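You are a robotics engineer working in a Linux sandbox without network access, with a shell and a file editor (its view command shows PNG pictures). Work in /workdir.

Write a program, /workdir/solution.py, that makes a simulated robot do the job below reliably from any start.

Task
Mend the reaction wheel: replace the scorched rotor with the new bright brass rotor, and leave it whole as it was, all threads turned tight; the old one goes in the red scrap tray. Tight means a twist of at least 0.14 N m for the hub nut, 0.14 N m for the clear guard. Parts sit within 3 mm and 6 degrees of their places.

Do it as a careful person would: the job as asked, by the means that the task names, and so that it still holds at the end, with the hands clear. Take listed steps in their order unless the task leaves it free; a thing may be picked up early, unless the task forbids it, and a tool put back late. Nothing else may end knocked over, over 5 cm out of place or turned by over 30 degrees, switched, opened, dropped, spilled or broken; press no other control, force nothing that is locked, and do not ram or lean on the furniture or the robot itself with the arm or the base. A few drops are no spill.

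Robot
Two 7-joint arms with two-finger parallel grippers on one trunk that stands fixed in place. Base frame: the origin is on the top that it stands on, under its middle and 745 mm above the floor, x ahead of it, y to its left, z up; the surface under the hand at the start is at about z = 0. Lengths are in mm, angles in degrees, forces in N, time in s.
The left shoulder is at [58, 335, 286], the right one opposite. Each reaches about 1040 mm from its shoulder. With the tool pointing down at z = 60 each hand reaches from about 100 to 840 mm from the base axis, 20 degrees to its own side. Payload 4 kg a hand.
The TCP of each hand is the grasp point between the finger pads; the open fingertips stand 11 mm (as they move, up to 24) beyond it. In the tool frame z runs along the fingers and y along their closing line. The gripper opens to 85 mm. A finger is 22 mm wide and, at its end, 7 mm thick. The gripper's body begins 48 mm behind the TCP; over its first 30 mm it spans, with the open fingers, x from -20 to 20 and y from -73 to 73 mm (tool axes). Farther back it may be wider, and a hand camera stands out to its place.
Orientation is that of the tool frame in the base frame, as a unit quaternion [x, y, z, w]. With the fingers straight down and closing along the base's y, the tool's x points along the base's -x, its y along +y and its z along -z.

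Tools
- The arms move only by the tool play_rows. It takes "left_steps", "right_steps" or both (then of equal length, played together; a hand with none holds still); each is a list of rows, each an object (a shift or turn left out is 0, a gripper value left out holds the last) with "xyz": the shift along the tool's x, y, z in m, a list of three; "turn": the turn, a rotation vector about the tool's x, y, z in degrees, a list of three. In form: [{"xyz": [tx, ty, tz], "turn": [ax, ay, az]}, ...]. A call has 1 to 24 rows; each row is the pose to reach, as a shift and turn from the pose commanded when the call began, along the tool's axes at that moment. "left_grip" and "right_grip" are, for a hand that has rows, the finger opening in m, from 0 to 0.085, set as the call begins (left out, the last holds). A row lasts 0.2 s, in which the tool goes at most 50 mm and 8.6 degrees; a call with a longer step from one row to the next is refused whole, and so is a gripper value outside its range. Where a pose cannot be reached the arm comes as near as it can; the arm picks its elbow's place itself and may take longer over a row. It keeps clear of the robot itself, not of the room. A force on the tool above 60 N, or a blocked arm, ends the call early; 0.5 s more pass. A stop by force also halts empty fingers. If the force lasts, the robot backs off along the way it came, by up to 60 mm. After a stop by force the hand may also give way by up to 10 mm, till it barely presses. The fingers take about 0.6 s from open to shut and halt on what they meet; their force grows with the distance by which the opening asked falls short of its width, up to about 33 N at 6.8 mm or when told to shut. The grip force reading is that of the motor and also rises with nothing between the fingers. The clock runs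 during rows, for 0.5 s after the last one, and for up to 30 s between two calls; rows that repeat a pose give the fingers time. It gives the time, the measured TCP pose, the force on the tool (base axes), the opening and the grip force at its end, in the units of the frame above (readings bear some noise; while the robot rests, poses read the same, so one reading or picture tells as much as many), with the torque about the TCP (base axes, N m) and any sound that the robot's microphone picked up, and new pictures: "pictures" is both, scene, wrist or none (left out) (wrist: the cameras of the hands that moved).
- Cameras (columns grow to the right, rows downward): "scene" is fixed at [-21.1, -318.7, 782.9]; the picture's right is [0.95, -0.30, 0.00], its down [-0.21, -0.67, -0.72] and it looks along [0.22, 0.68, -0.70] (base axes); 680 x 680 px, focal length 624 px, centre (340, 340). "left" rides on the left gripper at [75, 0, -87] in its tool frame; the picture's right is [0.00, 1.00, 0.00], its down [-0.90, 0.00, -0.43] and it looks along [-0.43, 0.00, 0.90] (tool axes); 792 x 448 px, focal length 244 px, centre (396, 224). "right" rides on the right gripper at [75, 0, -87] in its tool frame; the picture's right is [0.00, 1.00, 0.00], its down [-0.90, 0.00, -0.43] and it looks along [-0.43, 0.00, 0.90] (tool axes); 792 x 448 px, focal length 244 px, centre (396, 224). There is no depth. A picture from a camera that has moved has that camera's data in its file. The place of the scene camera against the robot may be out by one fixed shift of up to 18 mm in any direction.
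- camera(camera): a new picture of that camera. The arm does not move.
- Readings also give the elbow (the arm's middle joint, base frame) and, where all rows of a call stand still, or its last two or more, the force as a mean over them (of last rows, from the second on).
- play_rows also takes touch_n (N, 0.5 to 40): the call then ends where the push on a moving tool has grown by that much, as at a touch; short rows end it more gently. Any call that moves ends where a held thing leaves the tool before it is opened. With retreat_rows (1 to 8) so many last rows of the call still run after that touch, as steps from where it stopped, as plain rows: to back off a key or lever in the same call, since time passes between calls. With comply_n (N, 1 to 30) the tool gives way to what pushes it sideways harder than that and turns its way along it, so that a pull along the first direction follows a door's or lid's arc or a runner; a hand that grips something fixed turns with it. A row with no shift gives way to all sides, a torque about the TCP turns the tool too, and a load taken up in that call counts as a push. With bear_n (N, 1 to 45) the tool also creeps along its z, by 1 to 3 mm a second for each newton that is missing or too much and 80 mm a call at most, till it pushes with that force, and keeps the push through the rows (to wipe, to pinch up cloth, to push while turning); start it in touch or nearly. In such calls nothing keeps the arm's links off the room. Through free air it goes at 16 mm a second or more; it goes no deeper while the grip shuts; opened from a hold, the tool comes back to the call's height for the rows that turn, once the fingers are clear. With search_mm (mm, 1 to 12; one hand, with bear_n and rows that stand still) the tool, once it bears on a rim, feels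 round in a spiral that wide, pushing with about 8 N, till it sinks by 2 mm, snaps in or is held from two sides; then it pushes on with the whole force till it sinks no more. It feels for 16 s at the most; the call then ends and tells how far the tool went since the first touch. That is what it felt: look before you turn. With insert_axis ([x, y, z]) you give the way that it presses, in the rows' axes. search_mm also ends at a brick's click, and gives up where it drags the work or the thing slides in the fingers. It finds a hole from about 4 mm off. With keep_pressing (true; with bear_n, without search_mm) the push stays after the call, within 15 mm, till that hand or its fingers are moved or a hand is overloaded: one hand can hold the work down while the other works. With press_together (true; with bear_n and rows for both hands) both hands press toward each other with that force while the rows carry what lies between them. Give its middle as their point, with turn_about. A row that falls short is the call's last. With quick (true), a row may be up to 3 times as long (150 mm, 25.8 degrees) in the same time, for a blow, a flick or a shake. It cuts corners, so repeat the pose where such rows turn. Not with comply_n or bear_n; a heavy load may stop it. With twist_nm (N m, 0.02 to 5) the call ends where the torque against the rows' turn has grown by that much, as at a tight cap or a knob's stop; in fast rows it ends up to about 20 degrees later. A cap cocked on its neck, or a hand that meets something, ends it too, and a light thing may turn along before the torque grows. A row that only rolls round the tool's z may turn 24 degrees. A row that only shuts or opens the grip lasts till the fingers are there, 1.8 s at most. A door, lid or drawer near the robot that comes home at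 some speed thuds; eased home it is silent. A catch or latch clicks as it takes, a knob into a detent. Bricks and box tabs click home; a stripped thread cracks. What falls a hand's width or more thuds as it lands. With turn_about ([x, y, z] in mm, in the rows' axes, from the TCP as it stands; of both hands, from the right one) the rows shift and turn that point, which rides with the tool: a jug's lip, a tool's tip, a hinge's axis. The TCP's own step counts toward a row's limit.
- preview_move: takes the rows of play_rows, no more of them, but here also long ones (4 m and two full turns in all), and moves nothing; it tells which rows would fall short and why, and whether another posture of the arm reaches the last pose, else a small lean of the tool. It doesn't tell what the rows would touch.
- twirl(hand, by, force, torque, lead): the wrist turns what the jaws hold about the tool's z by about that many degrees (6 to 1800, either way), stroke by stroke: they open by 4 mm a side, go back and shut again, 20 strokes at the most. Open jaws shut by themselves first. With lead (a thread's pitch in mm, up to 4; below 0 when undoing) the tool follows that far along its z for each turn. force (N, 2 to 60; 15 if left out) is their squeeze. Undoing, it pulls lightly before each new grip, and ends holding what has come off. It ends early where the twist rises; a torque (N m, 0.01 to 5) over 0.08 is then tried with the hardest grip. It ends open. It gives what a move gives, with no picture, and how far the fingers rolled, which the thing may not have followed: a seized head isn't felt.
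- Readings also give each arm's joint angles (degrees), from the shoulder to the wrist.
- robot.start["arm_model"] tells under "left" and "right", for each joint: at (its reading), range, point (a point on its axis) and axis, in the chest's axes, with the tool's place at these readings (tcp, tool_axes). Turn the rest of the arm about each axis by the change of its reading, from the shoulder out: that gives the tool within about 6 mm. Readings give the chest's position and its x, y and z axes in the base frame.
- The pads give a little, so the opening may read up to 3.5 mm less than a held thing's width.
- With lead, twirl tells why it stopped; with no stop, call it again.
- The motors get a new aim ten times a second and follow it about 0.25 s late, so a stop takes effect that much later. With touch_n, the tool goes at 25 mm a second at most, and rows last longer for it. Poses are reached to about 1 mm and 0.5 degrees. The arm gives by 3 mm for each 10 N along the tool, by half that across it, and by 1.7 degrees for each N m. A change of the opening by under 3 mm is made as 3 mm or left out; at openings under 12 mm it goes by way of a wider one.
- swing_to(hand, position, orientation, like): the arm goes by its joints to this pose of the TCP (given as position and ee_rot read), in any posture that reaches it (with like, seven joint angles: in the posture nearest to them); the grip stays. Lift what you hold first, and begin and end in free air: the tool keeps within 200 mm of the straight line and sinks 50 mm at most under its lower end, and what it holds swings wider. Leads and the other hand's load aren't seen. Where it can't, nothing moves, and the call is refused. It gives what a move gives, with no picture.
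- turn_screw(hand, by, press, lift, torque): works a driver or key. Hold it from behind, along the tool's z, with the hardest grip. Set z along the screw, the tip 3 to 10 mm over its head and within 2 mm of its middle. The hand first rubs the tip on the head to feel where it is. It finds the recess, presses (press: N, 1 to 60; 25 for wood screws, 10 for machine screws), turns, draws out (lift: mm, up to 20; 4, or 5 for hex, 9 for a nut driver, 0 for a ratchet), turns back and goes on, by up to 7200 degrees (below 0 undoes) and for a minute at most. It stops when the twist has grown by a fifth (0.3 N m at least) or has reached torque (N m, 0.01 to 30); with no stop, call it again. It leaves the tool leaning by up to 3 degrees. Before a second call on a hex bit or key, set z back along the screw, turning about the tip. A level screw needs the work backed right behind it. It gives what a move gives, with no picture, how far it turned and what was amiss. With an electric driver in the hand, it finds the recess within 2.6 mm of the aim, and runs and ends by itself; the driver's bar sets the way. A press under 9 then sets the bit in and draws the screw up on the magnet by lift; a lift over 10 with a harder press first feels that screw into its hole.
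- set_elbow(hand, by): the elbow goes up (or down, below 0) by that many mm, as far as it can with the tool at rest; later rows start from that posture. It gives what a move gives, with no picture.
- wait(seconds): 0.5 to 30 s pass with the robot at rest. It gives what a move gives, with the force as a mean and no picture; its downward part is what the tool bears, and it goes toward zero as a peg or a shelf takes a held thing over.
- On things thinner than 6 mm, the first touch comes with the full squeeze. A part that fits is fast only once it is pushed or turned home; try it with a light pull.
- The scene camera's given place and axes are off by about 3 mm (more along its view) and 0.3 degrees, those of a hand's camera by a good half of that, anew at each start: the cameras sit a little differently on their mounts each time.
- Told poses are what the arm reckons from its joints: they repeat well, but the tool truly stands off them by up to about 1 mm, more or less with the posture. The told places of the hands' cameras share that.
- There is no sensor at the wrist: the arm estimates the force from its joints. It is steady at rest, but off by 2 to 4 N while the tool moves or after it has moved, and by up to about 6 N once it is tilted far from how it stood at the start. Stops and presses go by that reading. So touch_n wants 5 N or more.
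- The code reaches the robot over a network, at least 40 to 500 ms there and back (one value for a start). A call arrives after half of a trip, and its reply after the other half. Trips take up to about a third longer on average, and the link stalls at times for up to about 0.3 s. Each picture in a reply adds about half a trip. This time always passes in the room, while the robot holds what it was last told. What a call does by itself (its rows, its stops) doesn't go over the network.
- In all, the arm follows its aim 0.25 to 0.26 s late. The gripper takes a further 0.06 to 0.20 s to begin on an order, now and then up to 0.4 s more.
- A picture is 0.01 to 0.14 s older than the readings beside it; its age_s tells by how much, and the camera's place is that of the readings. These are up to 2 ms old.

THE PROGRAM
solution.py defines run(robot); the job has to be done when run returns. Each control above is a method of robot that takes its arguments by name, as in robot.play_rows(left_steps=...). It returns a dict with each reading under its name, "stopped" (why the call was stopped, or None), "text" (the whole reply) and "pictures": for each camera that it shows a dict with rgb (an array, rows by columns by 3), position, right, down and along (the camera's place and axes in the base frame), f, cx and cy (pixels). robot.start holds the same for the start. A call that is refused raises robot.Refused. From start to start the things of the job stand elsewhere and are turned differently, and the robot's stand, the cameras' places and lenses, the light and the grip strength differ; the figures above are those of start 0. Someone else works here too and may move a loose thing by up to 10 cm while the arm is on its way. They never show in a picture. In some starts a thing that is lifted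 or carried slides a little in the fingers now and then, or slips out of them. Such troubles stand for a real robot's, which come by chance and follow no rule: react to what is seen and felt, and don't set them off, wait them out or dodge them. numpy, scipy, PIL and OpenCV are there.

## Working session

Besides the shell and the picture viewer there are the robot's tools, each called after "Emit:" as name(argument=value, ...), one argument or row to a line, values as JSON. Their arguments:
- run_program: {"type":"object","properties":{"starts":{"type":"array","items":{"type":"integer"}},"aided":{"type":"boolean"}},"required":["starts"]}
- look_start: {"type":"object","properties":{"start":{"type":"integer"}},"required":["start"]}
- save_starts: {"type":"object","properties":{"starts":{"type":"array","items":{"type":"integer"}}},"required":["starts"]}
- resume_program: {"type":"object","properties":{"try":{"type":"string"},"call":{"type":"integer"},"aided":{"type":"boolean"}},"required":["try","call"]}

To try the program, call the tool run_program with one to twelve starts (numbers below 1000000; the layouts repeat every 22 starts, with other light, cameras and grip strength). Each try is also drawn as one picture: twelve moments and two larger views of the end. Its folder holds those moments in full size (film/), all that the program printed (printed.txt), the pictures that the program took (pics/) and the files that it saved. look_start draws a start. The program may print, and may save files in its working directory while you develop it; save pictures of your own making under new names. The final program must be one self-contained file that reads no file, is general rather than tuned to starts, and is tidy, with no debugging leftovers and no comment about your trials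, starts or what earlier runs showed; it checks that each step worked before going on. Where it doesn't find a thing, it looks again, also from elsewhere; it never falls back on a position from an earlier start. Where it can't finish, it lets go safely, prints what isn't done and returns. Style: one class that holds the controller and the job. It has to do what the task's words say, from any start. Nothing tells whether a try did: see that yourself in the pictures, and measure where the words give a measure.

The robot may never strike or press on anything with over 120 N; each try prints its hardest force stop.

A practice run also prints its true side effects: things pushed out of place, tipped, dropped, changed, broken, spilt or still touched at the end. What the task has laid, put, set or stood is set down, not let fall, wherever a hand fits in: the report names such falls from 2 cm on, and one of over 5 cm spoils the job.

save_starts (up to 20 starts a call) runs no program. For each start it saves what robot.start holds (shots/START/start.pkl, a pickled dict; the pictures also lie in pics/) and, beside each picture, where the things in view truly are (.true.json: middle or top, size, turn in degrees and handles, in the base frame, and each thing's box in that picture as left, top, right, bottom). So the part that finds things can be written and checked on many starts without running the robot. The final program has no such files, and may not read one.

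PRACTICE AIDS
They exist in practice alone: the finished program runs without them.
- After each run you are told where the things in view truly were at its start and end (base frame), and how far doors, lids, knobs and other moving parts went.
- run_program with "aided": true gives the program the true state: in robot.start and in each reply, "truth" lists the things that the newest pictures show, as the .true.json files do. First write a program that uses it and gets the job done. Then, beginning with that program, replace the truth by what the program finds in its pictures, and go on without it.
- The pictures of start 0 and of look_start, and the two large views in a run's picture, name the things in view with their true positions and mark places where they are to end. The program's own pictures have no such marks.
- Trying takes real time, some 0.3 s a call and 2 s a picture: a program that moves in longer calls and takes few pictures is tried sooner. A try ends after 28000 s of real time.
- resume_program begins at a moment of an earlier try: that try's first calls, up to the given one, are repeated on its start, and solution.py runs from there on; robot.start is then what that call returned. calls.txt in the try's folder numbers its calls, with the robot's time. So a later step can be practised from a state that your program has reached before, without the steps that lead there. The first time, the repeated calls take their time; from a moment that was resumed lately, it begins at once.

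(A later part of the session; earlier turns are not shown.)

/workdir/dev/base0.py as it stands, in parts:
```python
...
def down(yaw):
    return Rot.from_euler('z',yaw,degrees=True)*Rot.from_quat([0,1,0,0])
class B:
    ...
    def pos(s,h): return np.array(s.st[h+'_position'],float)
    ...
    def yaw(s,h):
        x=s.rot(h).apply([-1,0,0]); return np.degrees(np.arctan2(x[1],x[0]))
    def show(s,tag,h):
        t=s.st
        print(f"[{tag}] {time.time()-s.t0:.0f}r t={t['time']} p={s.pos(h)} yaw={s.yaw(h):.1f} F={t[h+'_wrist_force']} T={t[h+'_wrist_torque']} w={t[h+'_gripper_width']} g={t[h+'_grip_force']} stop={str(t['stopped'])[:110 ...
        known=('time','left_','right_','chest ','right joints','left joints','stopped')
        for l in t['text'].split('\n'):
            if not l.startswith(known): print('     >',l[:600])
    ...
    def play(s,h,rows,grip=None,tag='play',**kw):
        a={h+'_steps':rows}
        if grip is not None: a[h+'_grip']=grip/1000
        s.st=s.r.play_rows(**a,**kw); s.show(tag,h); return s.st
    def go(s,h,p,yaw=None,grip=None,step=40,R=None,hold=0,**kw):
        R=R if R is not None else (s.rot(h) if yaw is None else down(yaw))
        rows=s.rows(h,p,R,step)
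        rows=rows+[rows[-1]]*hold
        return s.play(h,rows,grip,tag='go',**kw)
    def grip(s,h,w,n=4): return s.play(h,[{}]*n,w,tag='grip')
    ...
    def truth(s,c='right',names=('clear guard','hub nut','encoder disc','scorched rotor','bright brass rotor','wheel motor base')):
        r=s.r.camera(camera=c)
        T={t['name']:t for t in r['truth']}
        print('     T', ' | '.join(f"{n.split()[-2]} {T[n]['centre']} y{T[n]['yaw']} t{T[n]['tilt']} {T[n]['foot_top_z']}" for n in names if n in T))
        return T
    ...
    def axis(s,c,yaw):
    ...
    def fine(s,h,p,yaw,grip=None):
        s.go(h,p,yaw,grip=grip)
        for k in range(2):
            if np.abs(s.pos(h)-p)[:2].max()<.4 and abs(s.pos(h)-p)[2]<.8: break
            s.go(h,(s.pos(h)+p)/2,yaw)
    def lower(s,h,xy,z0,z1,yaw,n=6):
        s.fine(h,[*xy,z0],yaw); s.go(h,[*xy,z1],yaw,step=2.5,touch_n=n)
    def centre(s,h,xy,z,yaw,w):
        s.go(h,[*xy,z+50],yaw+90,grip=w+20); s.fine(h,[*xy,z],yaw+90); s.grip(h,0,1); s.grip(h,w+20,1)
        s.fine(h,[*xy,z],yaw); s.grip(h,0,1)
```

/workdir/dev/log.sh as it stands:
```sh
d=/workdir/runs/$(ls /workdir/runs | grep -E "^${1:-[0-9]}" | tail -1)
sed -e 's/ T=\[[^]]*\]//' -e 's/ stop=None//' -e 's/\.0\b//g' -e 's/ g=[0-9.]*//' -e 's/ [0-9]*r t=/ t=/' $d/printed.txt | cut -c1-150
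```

```bash
cd /workdir
tail -1 runs/009_start5/calls.txt
cat dev/base0.py > solution.py; cat >> solution.py <<'EOF'
def run(robot):
    b=B(robot);h='right';Y=-20
    w,wy=b.axis([138,80],-54)
    N=('bright brass rotor','wheel motor base')
    b.go(h,[*w,170],0,grip=72); b.go(h,[55,203,170],0); b.truth(names=N); b.go(h,[55,203,80],0); b.truth(names=N)
    b.fine(h,[55.5,202,22],0); b.truth(names=N); b.grip(h,0,1); b.truth(names=N)
    if b.st[h+'_gripper_width']<50: return
    b.go(h,[55.5,202,110],0); b.truth(names=N)
    b.go(h,[*w,130],Y);  w,wy=b.axis(w,wy); b.truth(names=N)
    for e in (0,1,2,3):
        v=w+down(Y).apply([0,e,0])[:2]
        b.lower(h,v,96,76,Y); print('== offset',e,b.pos(h)-[*w,0]); b.truth(names=N); b.go(h,[*b.pos(h)[:2],130],Y,step=5); w,wy=b.axis(w,wy)
    b.lower(h,w,96,48,Y); b.truth(names=N); b.grip(h,72,1); b.go(h,[*w,130],Y); b.truth(names=N)
    N=('encoder disc','wheel motor base')
    D=[165.6,214.3]
    b.go(h,[*D,130],Y,grip=45); b.truth(names=N); b.fine(h,[*D,28],Y); b.truth(names=N); b.grip(h,0,1); b.truth(names=N)
    b.go(h,[*D,130],Y);b.go(h,[*w,130],Y); w,wy=b.axis(w,wy)
    b.lower(h,w,102,70,Y); b.truth(names=N); b.grip(h,45,1); b.go(h,[*w,130],Y); b.truth(names=N)
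    N=('hub nut','wheel motor base')
    D=[233.6,148.3]
    b.go(h,[*D,130],Y); b.centre(h,D,26,Y,24); b.truth(names=N)
    b.go(h,[*D,130],Y);b.go(h,[*w,130],Y); w,wy=b.axis(w,wy)
    b.lower(h,w,102,86,Y); b.truth(names=N)
EOF
```

```text
249 417.7 s camera
```

Emit:
resume_program(
  try="009_start5",
  call=249,
  aided=true,
)

```text
start 5: the program ran to its end; ended at 505 s after 77 calls; force stops 0; side effects: rw nut is still touched; picture: runs/010_start5/film.png
truly, at the start (base frame, mm): wheel motor base middle [140.0, 85.0, 34.0], turned -70.0 degrees; bright brass rotor middle [55.0, 203.0, 8.0], turned -16.0 degrees; encoder disc middle [140.0, 85.0, 52.0], turned -70.0 degrees; clear guard middle [140.0, 85.0, 55.0], turned -70.0 degrees; scorched rotor middle [140.0, 85.0, 38.0], turned -70.0 degrees; scrap top [284.0, 310.0, 4.0], turned -105.0 degrees; leaflet middle [393.0, 18.0, 133.0], turned -132.0 degrees; red scrap tray middle [284.0, 310.0, 15.0], turned -105.0 degrees
truly, at the end (base frame, mm): wheel motor base middle [138.0, 79.0, 34.0], turned -54.0 degrees; bright brass rotor middle [138.0, 79.0, 38.0], turned -35.0 degrees; encoder disc middle [138.0, 79.0, 52.0], turned -52.0 degrees; hub nut middle [138.0, 79.0, 73.0], turned 2.0 degrees; clear guard middle [125.0, -105.0, 43.0], turned 19.0 degrees; scorched rotor middle [282.0, 311.0, 12.0], turned -53.0 degrees; scrap top [284.0, 310.0, 4.0], turned -105.0 degrees; red scrap tray middle [284.0, 310.0, 15.0], turned -105.0 degrees; leaflet middle [423.0, 2.0, 133.0], turned -124.0 degrees
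e force on the tool changed by as much as was asked; the commanded pose now 
     T encoder [138.0, 80.0, 52.0] y-52.0 t0 [46.0, 59.0] | motor [138.0, 80.0, 34.0] y-54.0 t0 [0.0, 68.0]
[grip] 140r t=481.0 p=[138.9  78.4  73.9] yaw=-19.9 F=[0.2, 0.1, 0.9] T=[0.03, 0.08, -0.04] w=45.2 g=0.0 stop=None
[go] 142r t=482.2 p=[138.7  78.4 130. ] yaw=-19.8 F=[-1.2, -0.8, 0.3] T=[0.14, -0.1, -0.23] w=45.2 g=0.1 stop=None
     T encoder [138.0, 80.0, 52.0] y-52.0 t0 [46.0, 59.0] | motor [138.0, 80.0, 34.0] y-54.0 t0 [0.0, 68.0]
[go] 146r t=484.4 p=[233.7 147.7 129.7] yaw=-20.3 F=[0.2, -0.5, 0.2] T=[0.04, -0.04, -0.03] w=45.2 g=0.1 stop=None
[go] 150r t=487.4 p=[233.2 147.4  76.8] yaw=70.2 F=[-0.7, 0.1, 1.2] T=[-0.05, -0.13, -0.05] w=45.2 g=0.0 stop=None
[go] 152r t=489.3 p=[233.6 148.6  26. ] yaw=69.9 F=[-1.0, 0.5, 0.6] T=[-0.04, -0.12, -0.14] w=45.2 g=0.0 stop=None
[grip] 155r t=491.2 p=[234.4 148.8  25.8] yaw=69.9 F=[-0.4, 0.5, 2.0] T=[0.0, -0.12, -0.18] w=22.1 g=39.5 stop=None
[grip] 157r t=492.3 p=[234.4 148.8  25.7] yaw=69.9 F=[-0.7, 0.5, 0.4] T=[0.0, -0.1, -0.18] w=44.5 g=0.1 stop=None
[go] 160r t=495.3 p=[233.1 148.4  25.2] yaw=-19.8 F=[-0.2, 1.1, 0.4] T=[-0.21, -0.01, -0.09] w=44.5 g=0.0 stop=None
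[go] 161r t=496.1 p=[233.3 148.5  26.4] yaw=-19.9 F=[-0.3, 0.6, 0.3] T=[-0.13, 0.0, -0.11] w=44.5 g=0.1 stop=None
[grip] 163r t=497.4 p=[233.6 148.2  26.1] yaw=-20.0 F=[-1.5, 0.8, 0.9] T=[-0.13, -0.13, -0.04] w=22.1 g=39.6 stop=None
     T hub [234.0, 148.0, 6.0] y3.0 t0 [0.0, 12.0] | motor [138.0, 80.0, 34.0] y-54.0 t0 [0.0, 68.0]
[go] 167r t=498.9 p=[233.3 148.5 130. ] yaw=-20.0 F=[0.2, 1.2, 0.2] T=[-0.19, 0.05, -0.2] w=22.1 g=39.4 stop=None
[go] 170r t=500.3 p=[138.6  78.2 130.6] yaw=-20.0 F=[0.1, 1.0, -0.8] T=[-0.03, 0.06, -0.11] w=22.1 g=40.0 stop=None
   axis 3 (138.8+78.95j) -53.96 [0.11 0.2  0.31]
[go] 172r t=501.3 p=[139.1  79.6 101.2] yaw=-20.1 F=[-0.8, 0.0, 1.5] T=[-0.03, -0.1, 0.04] w=22.1 g=40.1 stop=None
[go] 174r t=502.2 p=[139.2  79.8 101.8] yaw=-20.1 F=[-0.5, 0.3, 1.2] T=[-0.08, -0.04, 0.03] w=22.1 g=40.1 stop=None
[go] 176r t=503.0 p=[139.5  78.5 102.9] yaw=-19.6 F=[-0.3, -0.1, -0.4] T=[-0.07, -0.02, -0.03] w=22.1 g=39.5 stop=None
[go] 180r t=505.1 p=[138.4  78.7  90.8] yaw=-20.1 F=[-0.1, -0.5, 0.1] T=[-0.04, 0.07, 0.0] w=22.1 g=39.7 stop=stopped in row 7 (right hand): the force on the tool changed by as much as was asked; the commanded pose now l
     T hub [138.0, 79.0, 73.0] y2.0 t0 [67.0, 79.0] | motor [138.0, 79.0, 34.0] y-54.0 t0 [0.0, 68.0]
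```

```bash
cd /workdir; bash dev/log.sh | grep -v '^\[go\].*[0-9]$' | head -70;  tail -1 runs/010_start5/calls.txt
```

```text
   axis 3 (138.37+79.42j) -53.96 [0.03 0.14 0.14]
     > right hand out of reach, approached as far as the arm can: row 4 (row 4: the arm would meet the other arm; short by 6 mm and 0 degrees)
     T brass [55, 203, 8] y-16 t0 [0, 16] | motor [138, 80, 34] y-54 t0 [0, 68]
     T brass [55, 203, 8] y-16 t0 [0, 16] | motor [138, 80, 34] y-54 t0 [0, 68]
     T brass [55, 203, 8] y-16 t0 [0, 16] | motor [138, 80, 34] y-54 t0 [0, 68]
[grip] t=429.2 p=[ 55.8 201.9  22. ] yaw=-0.1 F=[-0.8, -1.7, -0.3] w=54.1
     T brass [55, 202, 8] y-16 t0 [0, 16] | motor [138, 80, 34] y-54 t0 [0, 68]
     T brass [55, 202, 96] y-16 t1 [87, 104] | motor [138, 80, 34] y-54 t0 [0, 68]
   axis 3 (138.34+79.39j) -53.95 [0.13 0.26 0.39]
     T brass [138, 81, 115] y-35 t1 [107, 124] | motor [138, 80, 34] y-54 t0 [0, 68]
== offset 0 [-0.24  0.31 76.9 ]
     T brass [138, 80, 63] y-36 t0 [54, 71] | motor [138, 80, 34] y-54 t0 [0, 68]
   axis 3 (138.47+78.99j) -53.95 [0.11 0.2  0.31]
== offset 1 [-0.07  0.91 75.9 ]
     T brass [138, 80, 62] y-36 t1 [53, 70] | motor [138, 80, 34] y-54 t0 [0, 68]
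   axis 3 (138.4+78.92j) -53.96 [0.08 0.17 0.24]
[go] t=448.2 p=[138.7  80.6  91.4] yaw=-20 F=[-0.4, -0.5, -0.8] w=54.1 stop=stopped in row 4 (right hand): the force on the tool changed by as much as
== offset 2 [ 0.3   1.68 91.4 ]
     T brass [138, 81, 75] y-35 t0 [67, 83] | motor [138, 80, 34] y-54 t0 [0, 68]
   axis 3 (138.54+78.9j) -53.92 [0.09 0.26 0.3 ]
[go] t=453.2 p=[140.   82.   92.7] yaw=-20 F=[-0.7, 0.6, -1.7] w=54.1 stop=stopped in row 4 (right hand): the force on the tool changed by as much as 
== offset 3 [ 1.46  3.1  92.7 ]
     T brass [140, 82, 76] y-35 t0 [68, 84] | motor [138, 80, 34] y-54 t0 [0, 68]
   axis 3 (138.44+79.02j) -53.95 [0.09 0.27 0.35]
[go] t=461.5 p=[138.7  79.6  54.5] yaw=-20 F=[-1.5, 0.3, -2.3] w=54.1 stop=stopped in row 20 (right hand): the force on the tool changed by as much as
     T brass [138, 80, 38] y-35 t0 [30, 46] | motor [138, 80, 34] y-54 t0 [0, 68]
[grip] t=462.7 p=[138.7  79.8  54.6] yaw=-20 F=[-1.3, 0.3, 0.2] w=71.7
     T brass [138, 80, 38] y-35 t0 [30, 46] | motor [138, 80, 34] y-54 t0 [0, 68]
     T encoder [165, 215, 6] y-53 t0 [0, 13] | motor [138, 80, 34] y-54 t0 [0, 68]
     T encoder [165, 215, 6] y-53 t0 [0, 13] | motor [138, 80, 34] y-54 t0 [0, 68]
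[grip] t=469.1 p=[166.1 214.1  28.1] yaw=-19.9 F=[-2.1, 0.4, 0.5] w=21.1
     T encoder [165, 215, 7] y-52 t0 [0, 13] | motor [138, 80, 34] y-54 t0 [0, 68]
   axis 3 (138.77+78.65j) -53.95 [0.08 0.17 0.24]
[go] t=479.6 p=[139.1  78.9  73.9] yaw=-19.9 F=[0.8, 0.2, 1.1] w=21.1 stop=stopped in row 13 (right hand): the force on the tool changed by as much as
     T encoder [138, 80, 52] y-52 t0 [46, 59] | motor [138, 80, 34] y-54 t0 [0, 68]
[grip] t=481 p=[138.9  78.4  73.9] yaw=-19.9 F=[0.2, 0.1, 0.9] w=45.2
     T encoder [138, 80, 52] y-52 t0 [46, 59] | motor [138, 80, 34] y-54 t0 [0, 68]
[grip] t=491.2 p=[234.4 148.8  25.8] yaw=69.9 F=[-0.4, 0.5, 2] w=22.1
[grip] t=492.3 p=[234.4 148.8  25.7] yaw=69.9 F=[-0.7, 0.5, 0.4] w=44.5
[grip] t=497.4 p=[233.6 148.2  26.1] yaw=-20 F=[-1.5, 0.8, 0.9] w=22.1
     T hub [234, 148, 6] y3 t0 [0, 12] | motor [138, 80, 34] y-54 t0 [0, 68]
   axis 3 (138.8+78.95j) -53.96 [0.11 0.2  0.31]
[go] t=505.1 p=[138.4  78.7  90.8] yaw=-20.1 F=[-0.1, -0.5, 0.1] w=22.1 stop=stopped in row 7 (right hand): the force on the tool changed by as much a
     T hub [138, 79, 73] y2 t0 [67, 79] | motor [138, 79, 34] y-54 t0 [0, 68]
326 505.2 s camera
```

```bash
cd /workdir
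cat dev/base0.py > solution.py; cat >> solution.py <<'EOF'
def run(robot):
    b=B(robot);h='right';Y=-20
    N=('hub nut','wheel motor base')
    def screw(pitch,wopen,N,nmax):
        for k in range(nmax):
            push=1.2e-3 if k<3 else 0
            y0=b.yaw(h)
            b.play(h,[{'turn':[0,0,12*i],'xyz':[0,0,push+pitch*1e-3*12*i/360]} for i in range(1,16)],twist_nm=0.2,tag='turn')
            stop=b.st['stopped']
            b.truth(names=N)
            if stop:
                b.st=robot.wait(seconds=0.5); b.show('wait',h)
                for j in range(3):
                    b.play(h,[{'turn':[0,0,i]} for i in (1,2,3)]+[{'turn':[0,0,3]}]*2,tag='more'); b.truth(names=N)
                    if abs(b.st[h+'_wrist_torque'][2])>.35: break
                b.grip(h,wopen,3)
                return
            if k<3:
                b.play(h,[{'xyz':[0,0,-.003-push]}]*2,tag='pull'); b.play(h,[{'xyz':[0,0,.003]}],tag='back')
            b.grip(h,wopen,1)
            b.play(h,[{'turn':[0,0,-15*i]} for i in range(1,13)],tag='return')
            b.grip(h,0,1)
    screw(1.25,34,N,16)
    w=b.pos(h)[:2]
    b.go(h,[*w,190],grip=55); b.go(h,[*w,190],30); w,wy=b.axis(w,-54)
    N=('clear guard','wheel motor base')
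    G=[125.5,-105.5]
    b.go(h,[*G,190],30); b.truth(names=N); b.fine(h,[*G,95.5],-60); b.grip(h,0,1); b.grip(h,55,1); b.fine(h,[*G,95.5],30);b.grip(h,0,1); b.truth(names=N)
    b.go(h,[*G,190],30); b.go(h,[*w,190],Y); b.truth(names=N)
    b.lower(h,w,135,105,Y); b.truth(names=N)
    screw(1.5,48,N,10)
    b.go(h,[*w,190]); b.truth()
EOF
```

```text
(no output)
```

Emit:
resume_program(
  try="010_start5",
  call=326,
  aided=true,
)

```text
start 5: the program ran to its end; ended at 632 s after 84 calls; force stops 0; side effects: none; picture: runs/011_start5/film.png
truly, at the start (base frame, mm): wheel motor base middle [140.0, 85.0, 34.0], turned -70.0 degrees; bright brass rotor middle [55.0, 203.0, 8.0], turned -16.0 degrees; encoder disc middle [140.0, 85.0, 52.0], turned -70.0 degrees; clear guard middle [140.0, 85.0, 55.0], turned -70.0 degrees; scorched rotor middle [140.0, 85.0, 38.0], turned -70.0 degrees; scrap top [284.0, 310.0, 4.0], turned -105.0 degrees; leaflet middle [393.0, 18.0, 133.0], turned -132.0 degrees; red scrap tray middle [284.0, 310.0, 15.0], turned -105.0 degrees
truly, at the end (base frame, mm): wheel motor base middle [140.0, 79.0, 34.0], turned -53.0 degrees; bright brass rotor middle [140.0, 79.0, 38.0], turned -35.0 degrees; encoder disc middle [140.0, 79.0, 52.0], turned -59.0 degrees; hub nut middle [233.0, 149.0, 6.0], turned 7.0 degrees; clear guard middle [140.0, 79.0, 59.0], turned 92.0 degrees; scorched rotor middle [282.0, 311.0, 12.0], turned -53.0 degrees; scrap top [284.0, 310.0, 4.0], turned -105.0 degrees; leaflet middle [423.0, 2.0, 133.0], turned -124.0 degrees; red scrap tray middle [284.0, 310.0, 15.0], turned -105.0 degrees
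54.0 t0 [0.0, 68.0]
[turn] 180r t=611.0 p=[137.   80.2 110.9] yaw=159.9 F=[-3.4, 1.3, 2.3] T=[-0.09, -0.07, -0.2] w=33.3 g=39.8 stop=None
     T clear [138.0, 80.0, 59.0] y149.0 t0 [16.0, 102.0] | motor [138.0, 80.0, 34.0] y-54.0 t0 [0.0, 68.0]
[pull] 184r t=612.2 p=[138.9  78.8 111.2] yaw=159.9 F=[-1.0, 0.6, -7.9] T=[-0.1, 0.0, -0.2] w=33.3 g=40.1 stop=None
[back] 186r t=613.0 p=[138.9  79.3 111.2] yaw=159.9 F=[0.2, -1.5, -2.4] T=[-0.2, -0.05, -0.21] w=33.3 g=39.5 stop=None
[grip] 187r t=614.1 p=[139.1  79.3 111.3] yaw=159.9 F=[0.3, 0.1, 0.8] T=[-0.05, -0.04, -0.2] w=48.3 g=0.0 stop=None
[return] 191r t=617.6 p=[138.3  79.2 110.5] yaw=-19.9 F=[0.5, 0.2, 1.7] T=[-0.06, 0.11, -0.13] w=48.3 g=0.0 stop=None
[grip] 193r t=619.3 p=[138.3  79.7 110.8] yaw=-20.0 F=[-0.9, 2.3, 2.3] T=[-0.2, 0.07, -0.18] w=33.3 g=39.8 stop=None
[turn] 198r t=621.8 p=[139.2  80.5 110.9] yaw=-68.2 F=[-1.4, 2.8, 2.1] T=[-0.34, -0.03, -0.1] w=33.3 g=39.7 stop=stopped in row 6 (right hand): the torque grew by the amount asked; the commanded pose is now the measured one
     T clear [140.0, 79.0, 59.0] y101.0 t0 [16.0, 102.0] | motor [140.0, 79.0, 34.0] y-53.0 t0 [0.0, 68.0]
[wait] 202r t=623.1 p=[139.2  80.5 110.9] yaw=-68.1 F=[-1.1, 2.0, 1.7] T=[-0.36, -0.01, -0.11] w=33.3 g=40.2 stop=None
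[more] 208r t=624.7 p=[139.2  80.6 110.9] yaw=-70.7 F=[0.1, 1.1, 1.8] T=[-0.24, 0.11, -0.06] w=33.3 g=39.7 stop=None
     T clear [140.0, 79.0, 59.0] y98.0 t0 [16.0, 102.0] | motor [140.0, 79.0, 34.0] y-53.0 t0 [0.0, 68.0]
[more] 213r t=626.5 p=[139.3  80.6 110.9] yaw=-73.6 F=[-0.1, -0.1, 0.8] T=[-0.09, 0.02, -0.08] w=33.3 g=39.8 stop=None
     T clear [140.0, 79.0, 59.0] y95.0 t0 [16.0, 102.0] | motor [140.0, 79.0, 34.0] y-53.0 t0 [0.0, 68.0]
[more] 218r t=628.4 p=[139.4  80.6 110.8] yaw=-76.6 F=[-0.7, -0.5, 1.3] T=[-0.04, -0.03, 0.01] w=33.3 g=39.6 stop=None
     T clear [140.0, 79.0, 59.0] y92.0 t0 [16.0, 102.0] | motor [140.0, 79.0, 34.0] y-53.0 t0 [0.0, 68.0]
[grip] 222r t=630.2 p=[139.4  80.6 110.8] yaw=-76.6 F=[-0.8, -0.6, 1.2] T=[-0.03, -0.04, -0.02] w=48.3 g=0.0 stop=None
[go] 223r t=631.4 p=[138.4  79.4 190.4] yaw=-76.8 F=[-0.3, -0.4, 0.8] T=[-0.06, -0.02, -0.18] w=48.3 g=0.1 stop=None
     T clear [140.0, 79.0, 59.0] y92.0 t0 [16.0, 102.0] | hub [233.0, 149.0, 6.0] y7.0 t0 [0.0, 12.0] | encoder [140.0, 79.0, 52.0] y-59.0 t0 [46.0, 59.0] | scorched [282.0, 311.0, 12.0] y-53.0 t0 [4.0, 20.0] | brass [140.0, 79.0, 38.0] y-35.0 t0 [30.0, 46.0] | motor [140.0, 79.0, 34.0] y-53.0 t0 [0.0, 68.0]
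```

```bash
cd /workdir; sed -e 's/ stop=None//' -e 's/\.0\b//g' -e 's/ g=[0-9.]*//' -e 's/ [0-9]*r t=/ t=/' -e 's/\[0, 68\]//' -e 's/the commanded.*//' runs/011_start5/printed.txt | cut -c1-190 | grep -v -e '^\[return' -e '^\[grip' -e '^\[back' | head -90
```

```text
[turn] t=505.4 p=[138.2  80.4  95.9] yaw=159.4 F=[0.4, 0.8, 1.5] T=[-0.16, 0.02, -0.04] w=0
     T hub [233, 149, 6] y7 t0 [0, 12] | motor [138, 80, 34] y-54 t0 
[pull] t=506.6 p=[138.2  80.4 100.3] yaw=159.6 F=[0.1, 0.8, 0.6] T=[-0.1, -0.01, -0.09] w=0
[turn] t=517.5 p=[137.8  80.3  94.8] yaw=159.6 F=[0.3, -0.1, 1.1] T=[-0.09, 0.08, -0.04] w=0
     T hub [233, 149, 6] y7 t0 [0, 12] | motor [138, 80, 34] y-54 t0 
[pull] t=518.8 p=[138.2  80.5  99.1] yaw=160 F=[1, -1.1, 1.2] T=[0.11, 0.19, -0.12] w=0
[turn] t=529.2 p=[138.1  80.8  94. ] yaw=159.6 F=[-0.9, -1, 0.5] T=[0.17, -0.12, -0.19] w=0
     T hub [233, 149, 6] y7 t0 [0, 12] | motor [138, 80, 34] y-54 t0 
[pull] t=530.4 p=[138.5  80.4  98.9] yaw=160 F=[-0.9, 0, 0.4] T=[-0.05, -0.1, -0.21] w=0
[turn] t=541.4 p=[137.8  80.4  94.9] yaw=159.8 F=[-0.6, -0.9, 1.5] T=[0.09, -0.1, -0.12] w=0
     T hub [233, 149, 6] y7 t0 [0, 12] | motor [138, 80, 34] y-54 t0 
[turn] t=552.2 p=[137.4  80.6  94.7] yaw=159.6 F=[-0.2, -0.4, 0.3] T=[0.1, 0.02, -0.02] w=0
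     T hub [233, 149, 6] y7 t0 [0, 12] | motor [138, 80, 34] y-54 t0 
[turn] t=562.2 p=[138.   80.7  93.6] yaw=159.7 F=[-1.1, -0.1, -0.3] T=[-0.12, -0.16, -0.24] w=0
     T hub [233, 149, 6] y7 t0 [0, 12] | motor [138, 80, 34] y-54 t0 
[turn] t=571.2 p=[138.2  80.5  93.8] yaw=-105.3 F=[0.1, 1.2, 0.9] T=[-0.22, 0.1, -0.03] w=0 stop=stopped in row 8 (right hand): the torque grew by the amount asked; 
     T hub [233, 149, 6] y7 t0 [0, 12] | motor [138, 80, 34] y-54 t0 
[wait] t=572.5 p=[138.2  80.5  93.8] yaw=-105.3 F=[0.2, 1.1, 1.1] T=[-0.2, 0.12, -0.04] w=0
[more] t=574.2 p=[138.   81.2  93.4] yaw=-108.3 F=[-0.4, 0.2, 1.2] T=[-0.06, -0.01, -0.05] w=0
     T hub [233, 149, 6] y7 t0 [0, 12] | motor [138, 80, 34] y-54 t0 
[more] t=576 p=[137.7  81.2  93.9] yaw=-111.4 F=[0.9, -1.3, 2.1] T=[0.19, 0.12, -0.08] w=0
     T hub [233, 149, 6] y7 t0 [0, 12] | motor [138, 80, 34] y-54 t0 
[more] t=577.8 p=[137.6  81.1  93.8] yaw=-114.3 F=[0.3, 0, 1.1] T=[0.05, 0.04, -0.16] w=0
     T hub [233, 149, 6] y7 t0 [0, 12] | motor [138, 80, 34] y-54 t0 
[go] t=581 p=[137.9  80.5 189.9] yaw=-114.3 F=[-0.7, 0.7, 1.6] T=[-0.15, 0, -0.24] w=54.7
[go] t=585.5 p=[137.6  81.4 189.8] yaw=30 F=[0.3, 1.3, 0.7] T=[-0.17, 0.02, -0.08] w=54.7
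   axis 4 (138.57+79.35j) -54.1 [0.06 0.07 0.03 0.08]
[go] t=587.4 p=[ 125.7 -105.8  190.6] yaw=29.8 F=[0.4, 1.2, 1.4] T=[-0.18, 0.21, -0.1] w=54.7
     T clear [125, -105, 43] y19 t0 [0, 86] | motor [138, 80, 34] y-54 t0 
[go] t=590.6 p=[ 124.5 -105.7   95. ] yaw=-59.9 F=[0.5, -0.2, 1.8] T=[0.08, 0.1, -0.13] w=54.7
[go] t=591.4 p=[ 125.3 -105.8   96.2] yaw=-59.7 F=[-0.4, -1.2, 1.1] T=[0.23, -0.01, -0.22] w=54.7
[go] t=597 p=[ 125.6 -105.3   94.9] yaw=30 F=[-1, -0.1, 0.5] T=[-0.01, -0.18, 0.01] w=55.8
     T clear [125, -106, 43] y19 t0 [0, 86] | motor [138, 80, 34] y-54 t0 
[go] t=600.1 p=[ 125.6 -106.5  190.2] yaw=29.9 F=[-0.3, -0.7, -1.2] T=[0.15, 0.05, -0.13] w=33.3
[go] t=602.1 p=[137.8  80.3 190.4] yaw=-20 F=[-0.5, -0.7, -0.7] T=[0.22, -0.07, -0.09] w=33.3
     T clear [137, 81, 138] y-31 t0 [95, 181] | motor [138, 80, 34] y-54 t0 
[go] t=603.5 p=[138.8  78.  134.8] yaw=-19.9 F=[1.3, 1.1, -1.3] T=[-0.17, 0.24, -0.15] w=33.3
[go] t=604.3 p=[138.9  79.2 134.9] yaw=-19.9 F=[0.9, 1, -0.8] T=[-0.19, 0.2, -0.13] w=33.3
[go] t=607.2 p=[138.7  79.6 111.6] yaw=-19.9 F=[-0.4, -0.4, 1.1] T=[-0.07, -0.02, 0.01] w=33.3 stop=stopped in row 11 (right hand): the force on the tool changed by as much as was asked; 
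     T clear [138, 80, 60] y-31 t0 [17, 103] | motor [138, 80, 34] y-54 t0 
[turn] t=611 p=[137.   80.2 110.9] yaw=159.9 F=[-3.4, 1.3, 2.3] T=[-0.09, -0.07, -0.2] w=33.3
     T clear [138, 80, 59] y149 t0 [16, 102] | motor [138, 80, 34] y-54 t0 
[pull] t=612.2 p=[138.9  78.8 111.2] yaw=159.9 F=[-1, 0.6, -7.9] T=[-0.1, 0, -0.2] w=33.3
[turn] t=621.8 p=[139.2  80.5 110.9] yaw=-68.2 F=[-1.4, 2.8, 2.1] T=[-0.34, -0.03, -0.1] w=33.3 stop=stopped in row 6 (right hand): the torque grew by the amount asked; 
     T clear [140, 79, 59] y101 t0 [16, 102] | motor [140, 79, 34] y-53 t0 
[wait] t=623.1 p=[139.2  80.5 110.9] yaw=-68.1 F=[-1.1, 2, 1.7] T=[-0.36, -0.01, -0.11] w=33.3
[more] t=624.7 p=[139.2  80.6 110.9] yaw=-70.7 F=[0.1, 1.1, 1.8] T=[-0.24, 0.11, -0.06] w=33.3
     T clear [140, 79, 59] y98 t0 [16, 102] | motor [140, 79, 34] y-53 t0 
[more] t=626.5 p=[139.3  80.6 110.9] yaw=-73.6 F=[-0.1, -0.1, 0.8] T=[-0.09, 0.02, -0.08] w=33.3
     T clear [140, 79, 59] y95 t0 [16, 102] | motor [140, 79, 34] y-53 t0 
[more] t=628.4 p=[139.4  80.6 110.8] yaw=-76.6 F=[-0.7, -0.5, 1.3] T=[-0.04, -0.03, 0.01] w=33.3
     T clear [140, 79, 59] y92 t0 [16, 102] | motor [140, 79, 34] y-53 t0 
[go] t=631.4 p=[138.4  79.4 190.4] yaw=-76.8 F=[-0.3, -0.4, 0.8] T=[-0.06, -0.02, -0.18] w=48.3
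     T clear [140, 79, 59] y92 t0 [16, 102] | hub [233, 149, 6] y7 t0 [0, 12] | encoder [140, 79, 52] y-59 t0 [46, 59] | scorched [282, 311, 12] y-53 t0 [4, 20] | brass [140, 79, 38] y-35 t0
```

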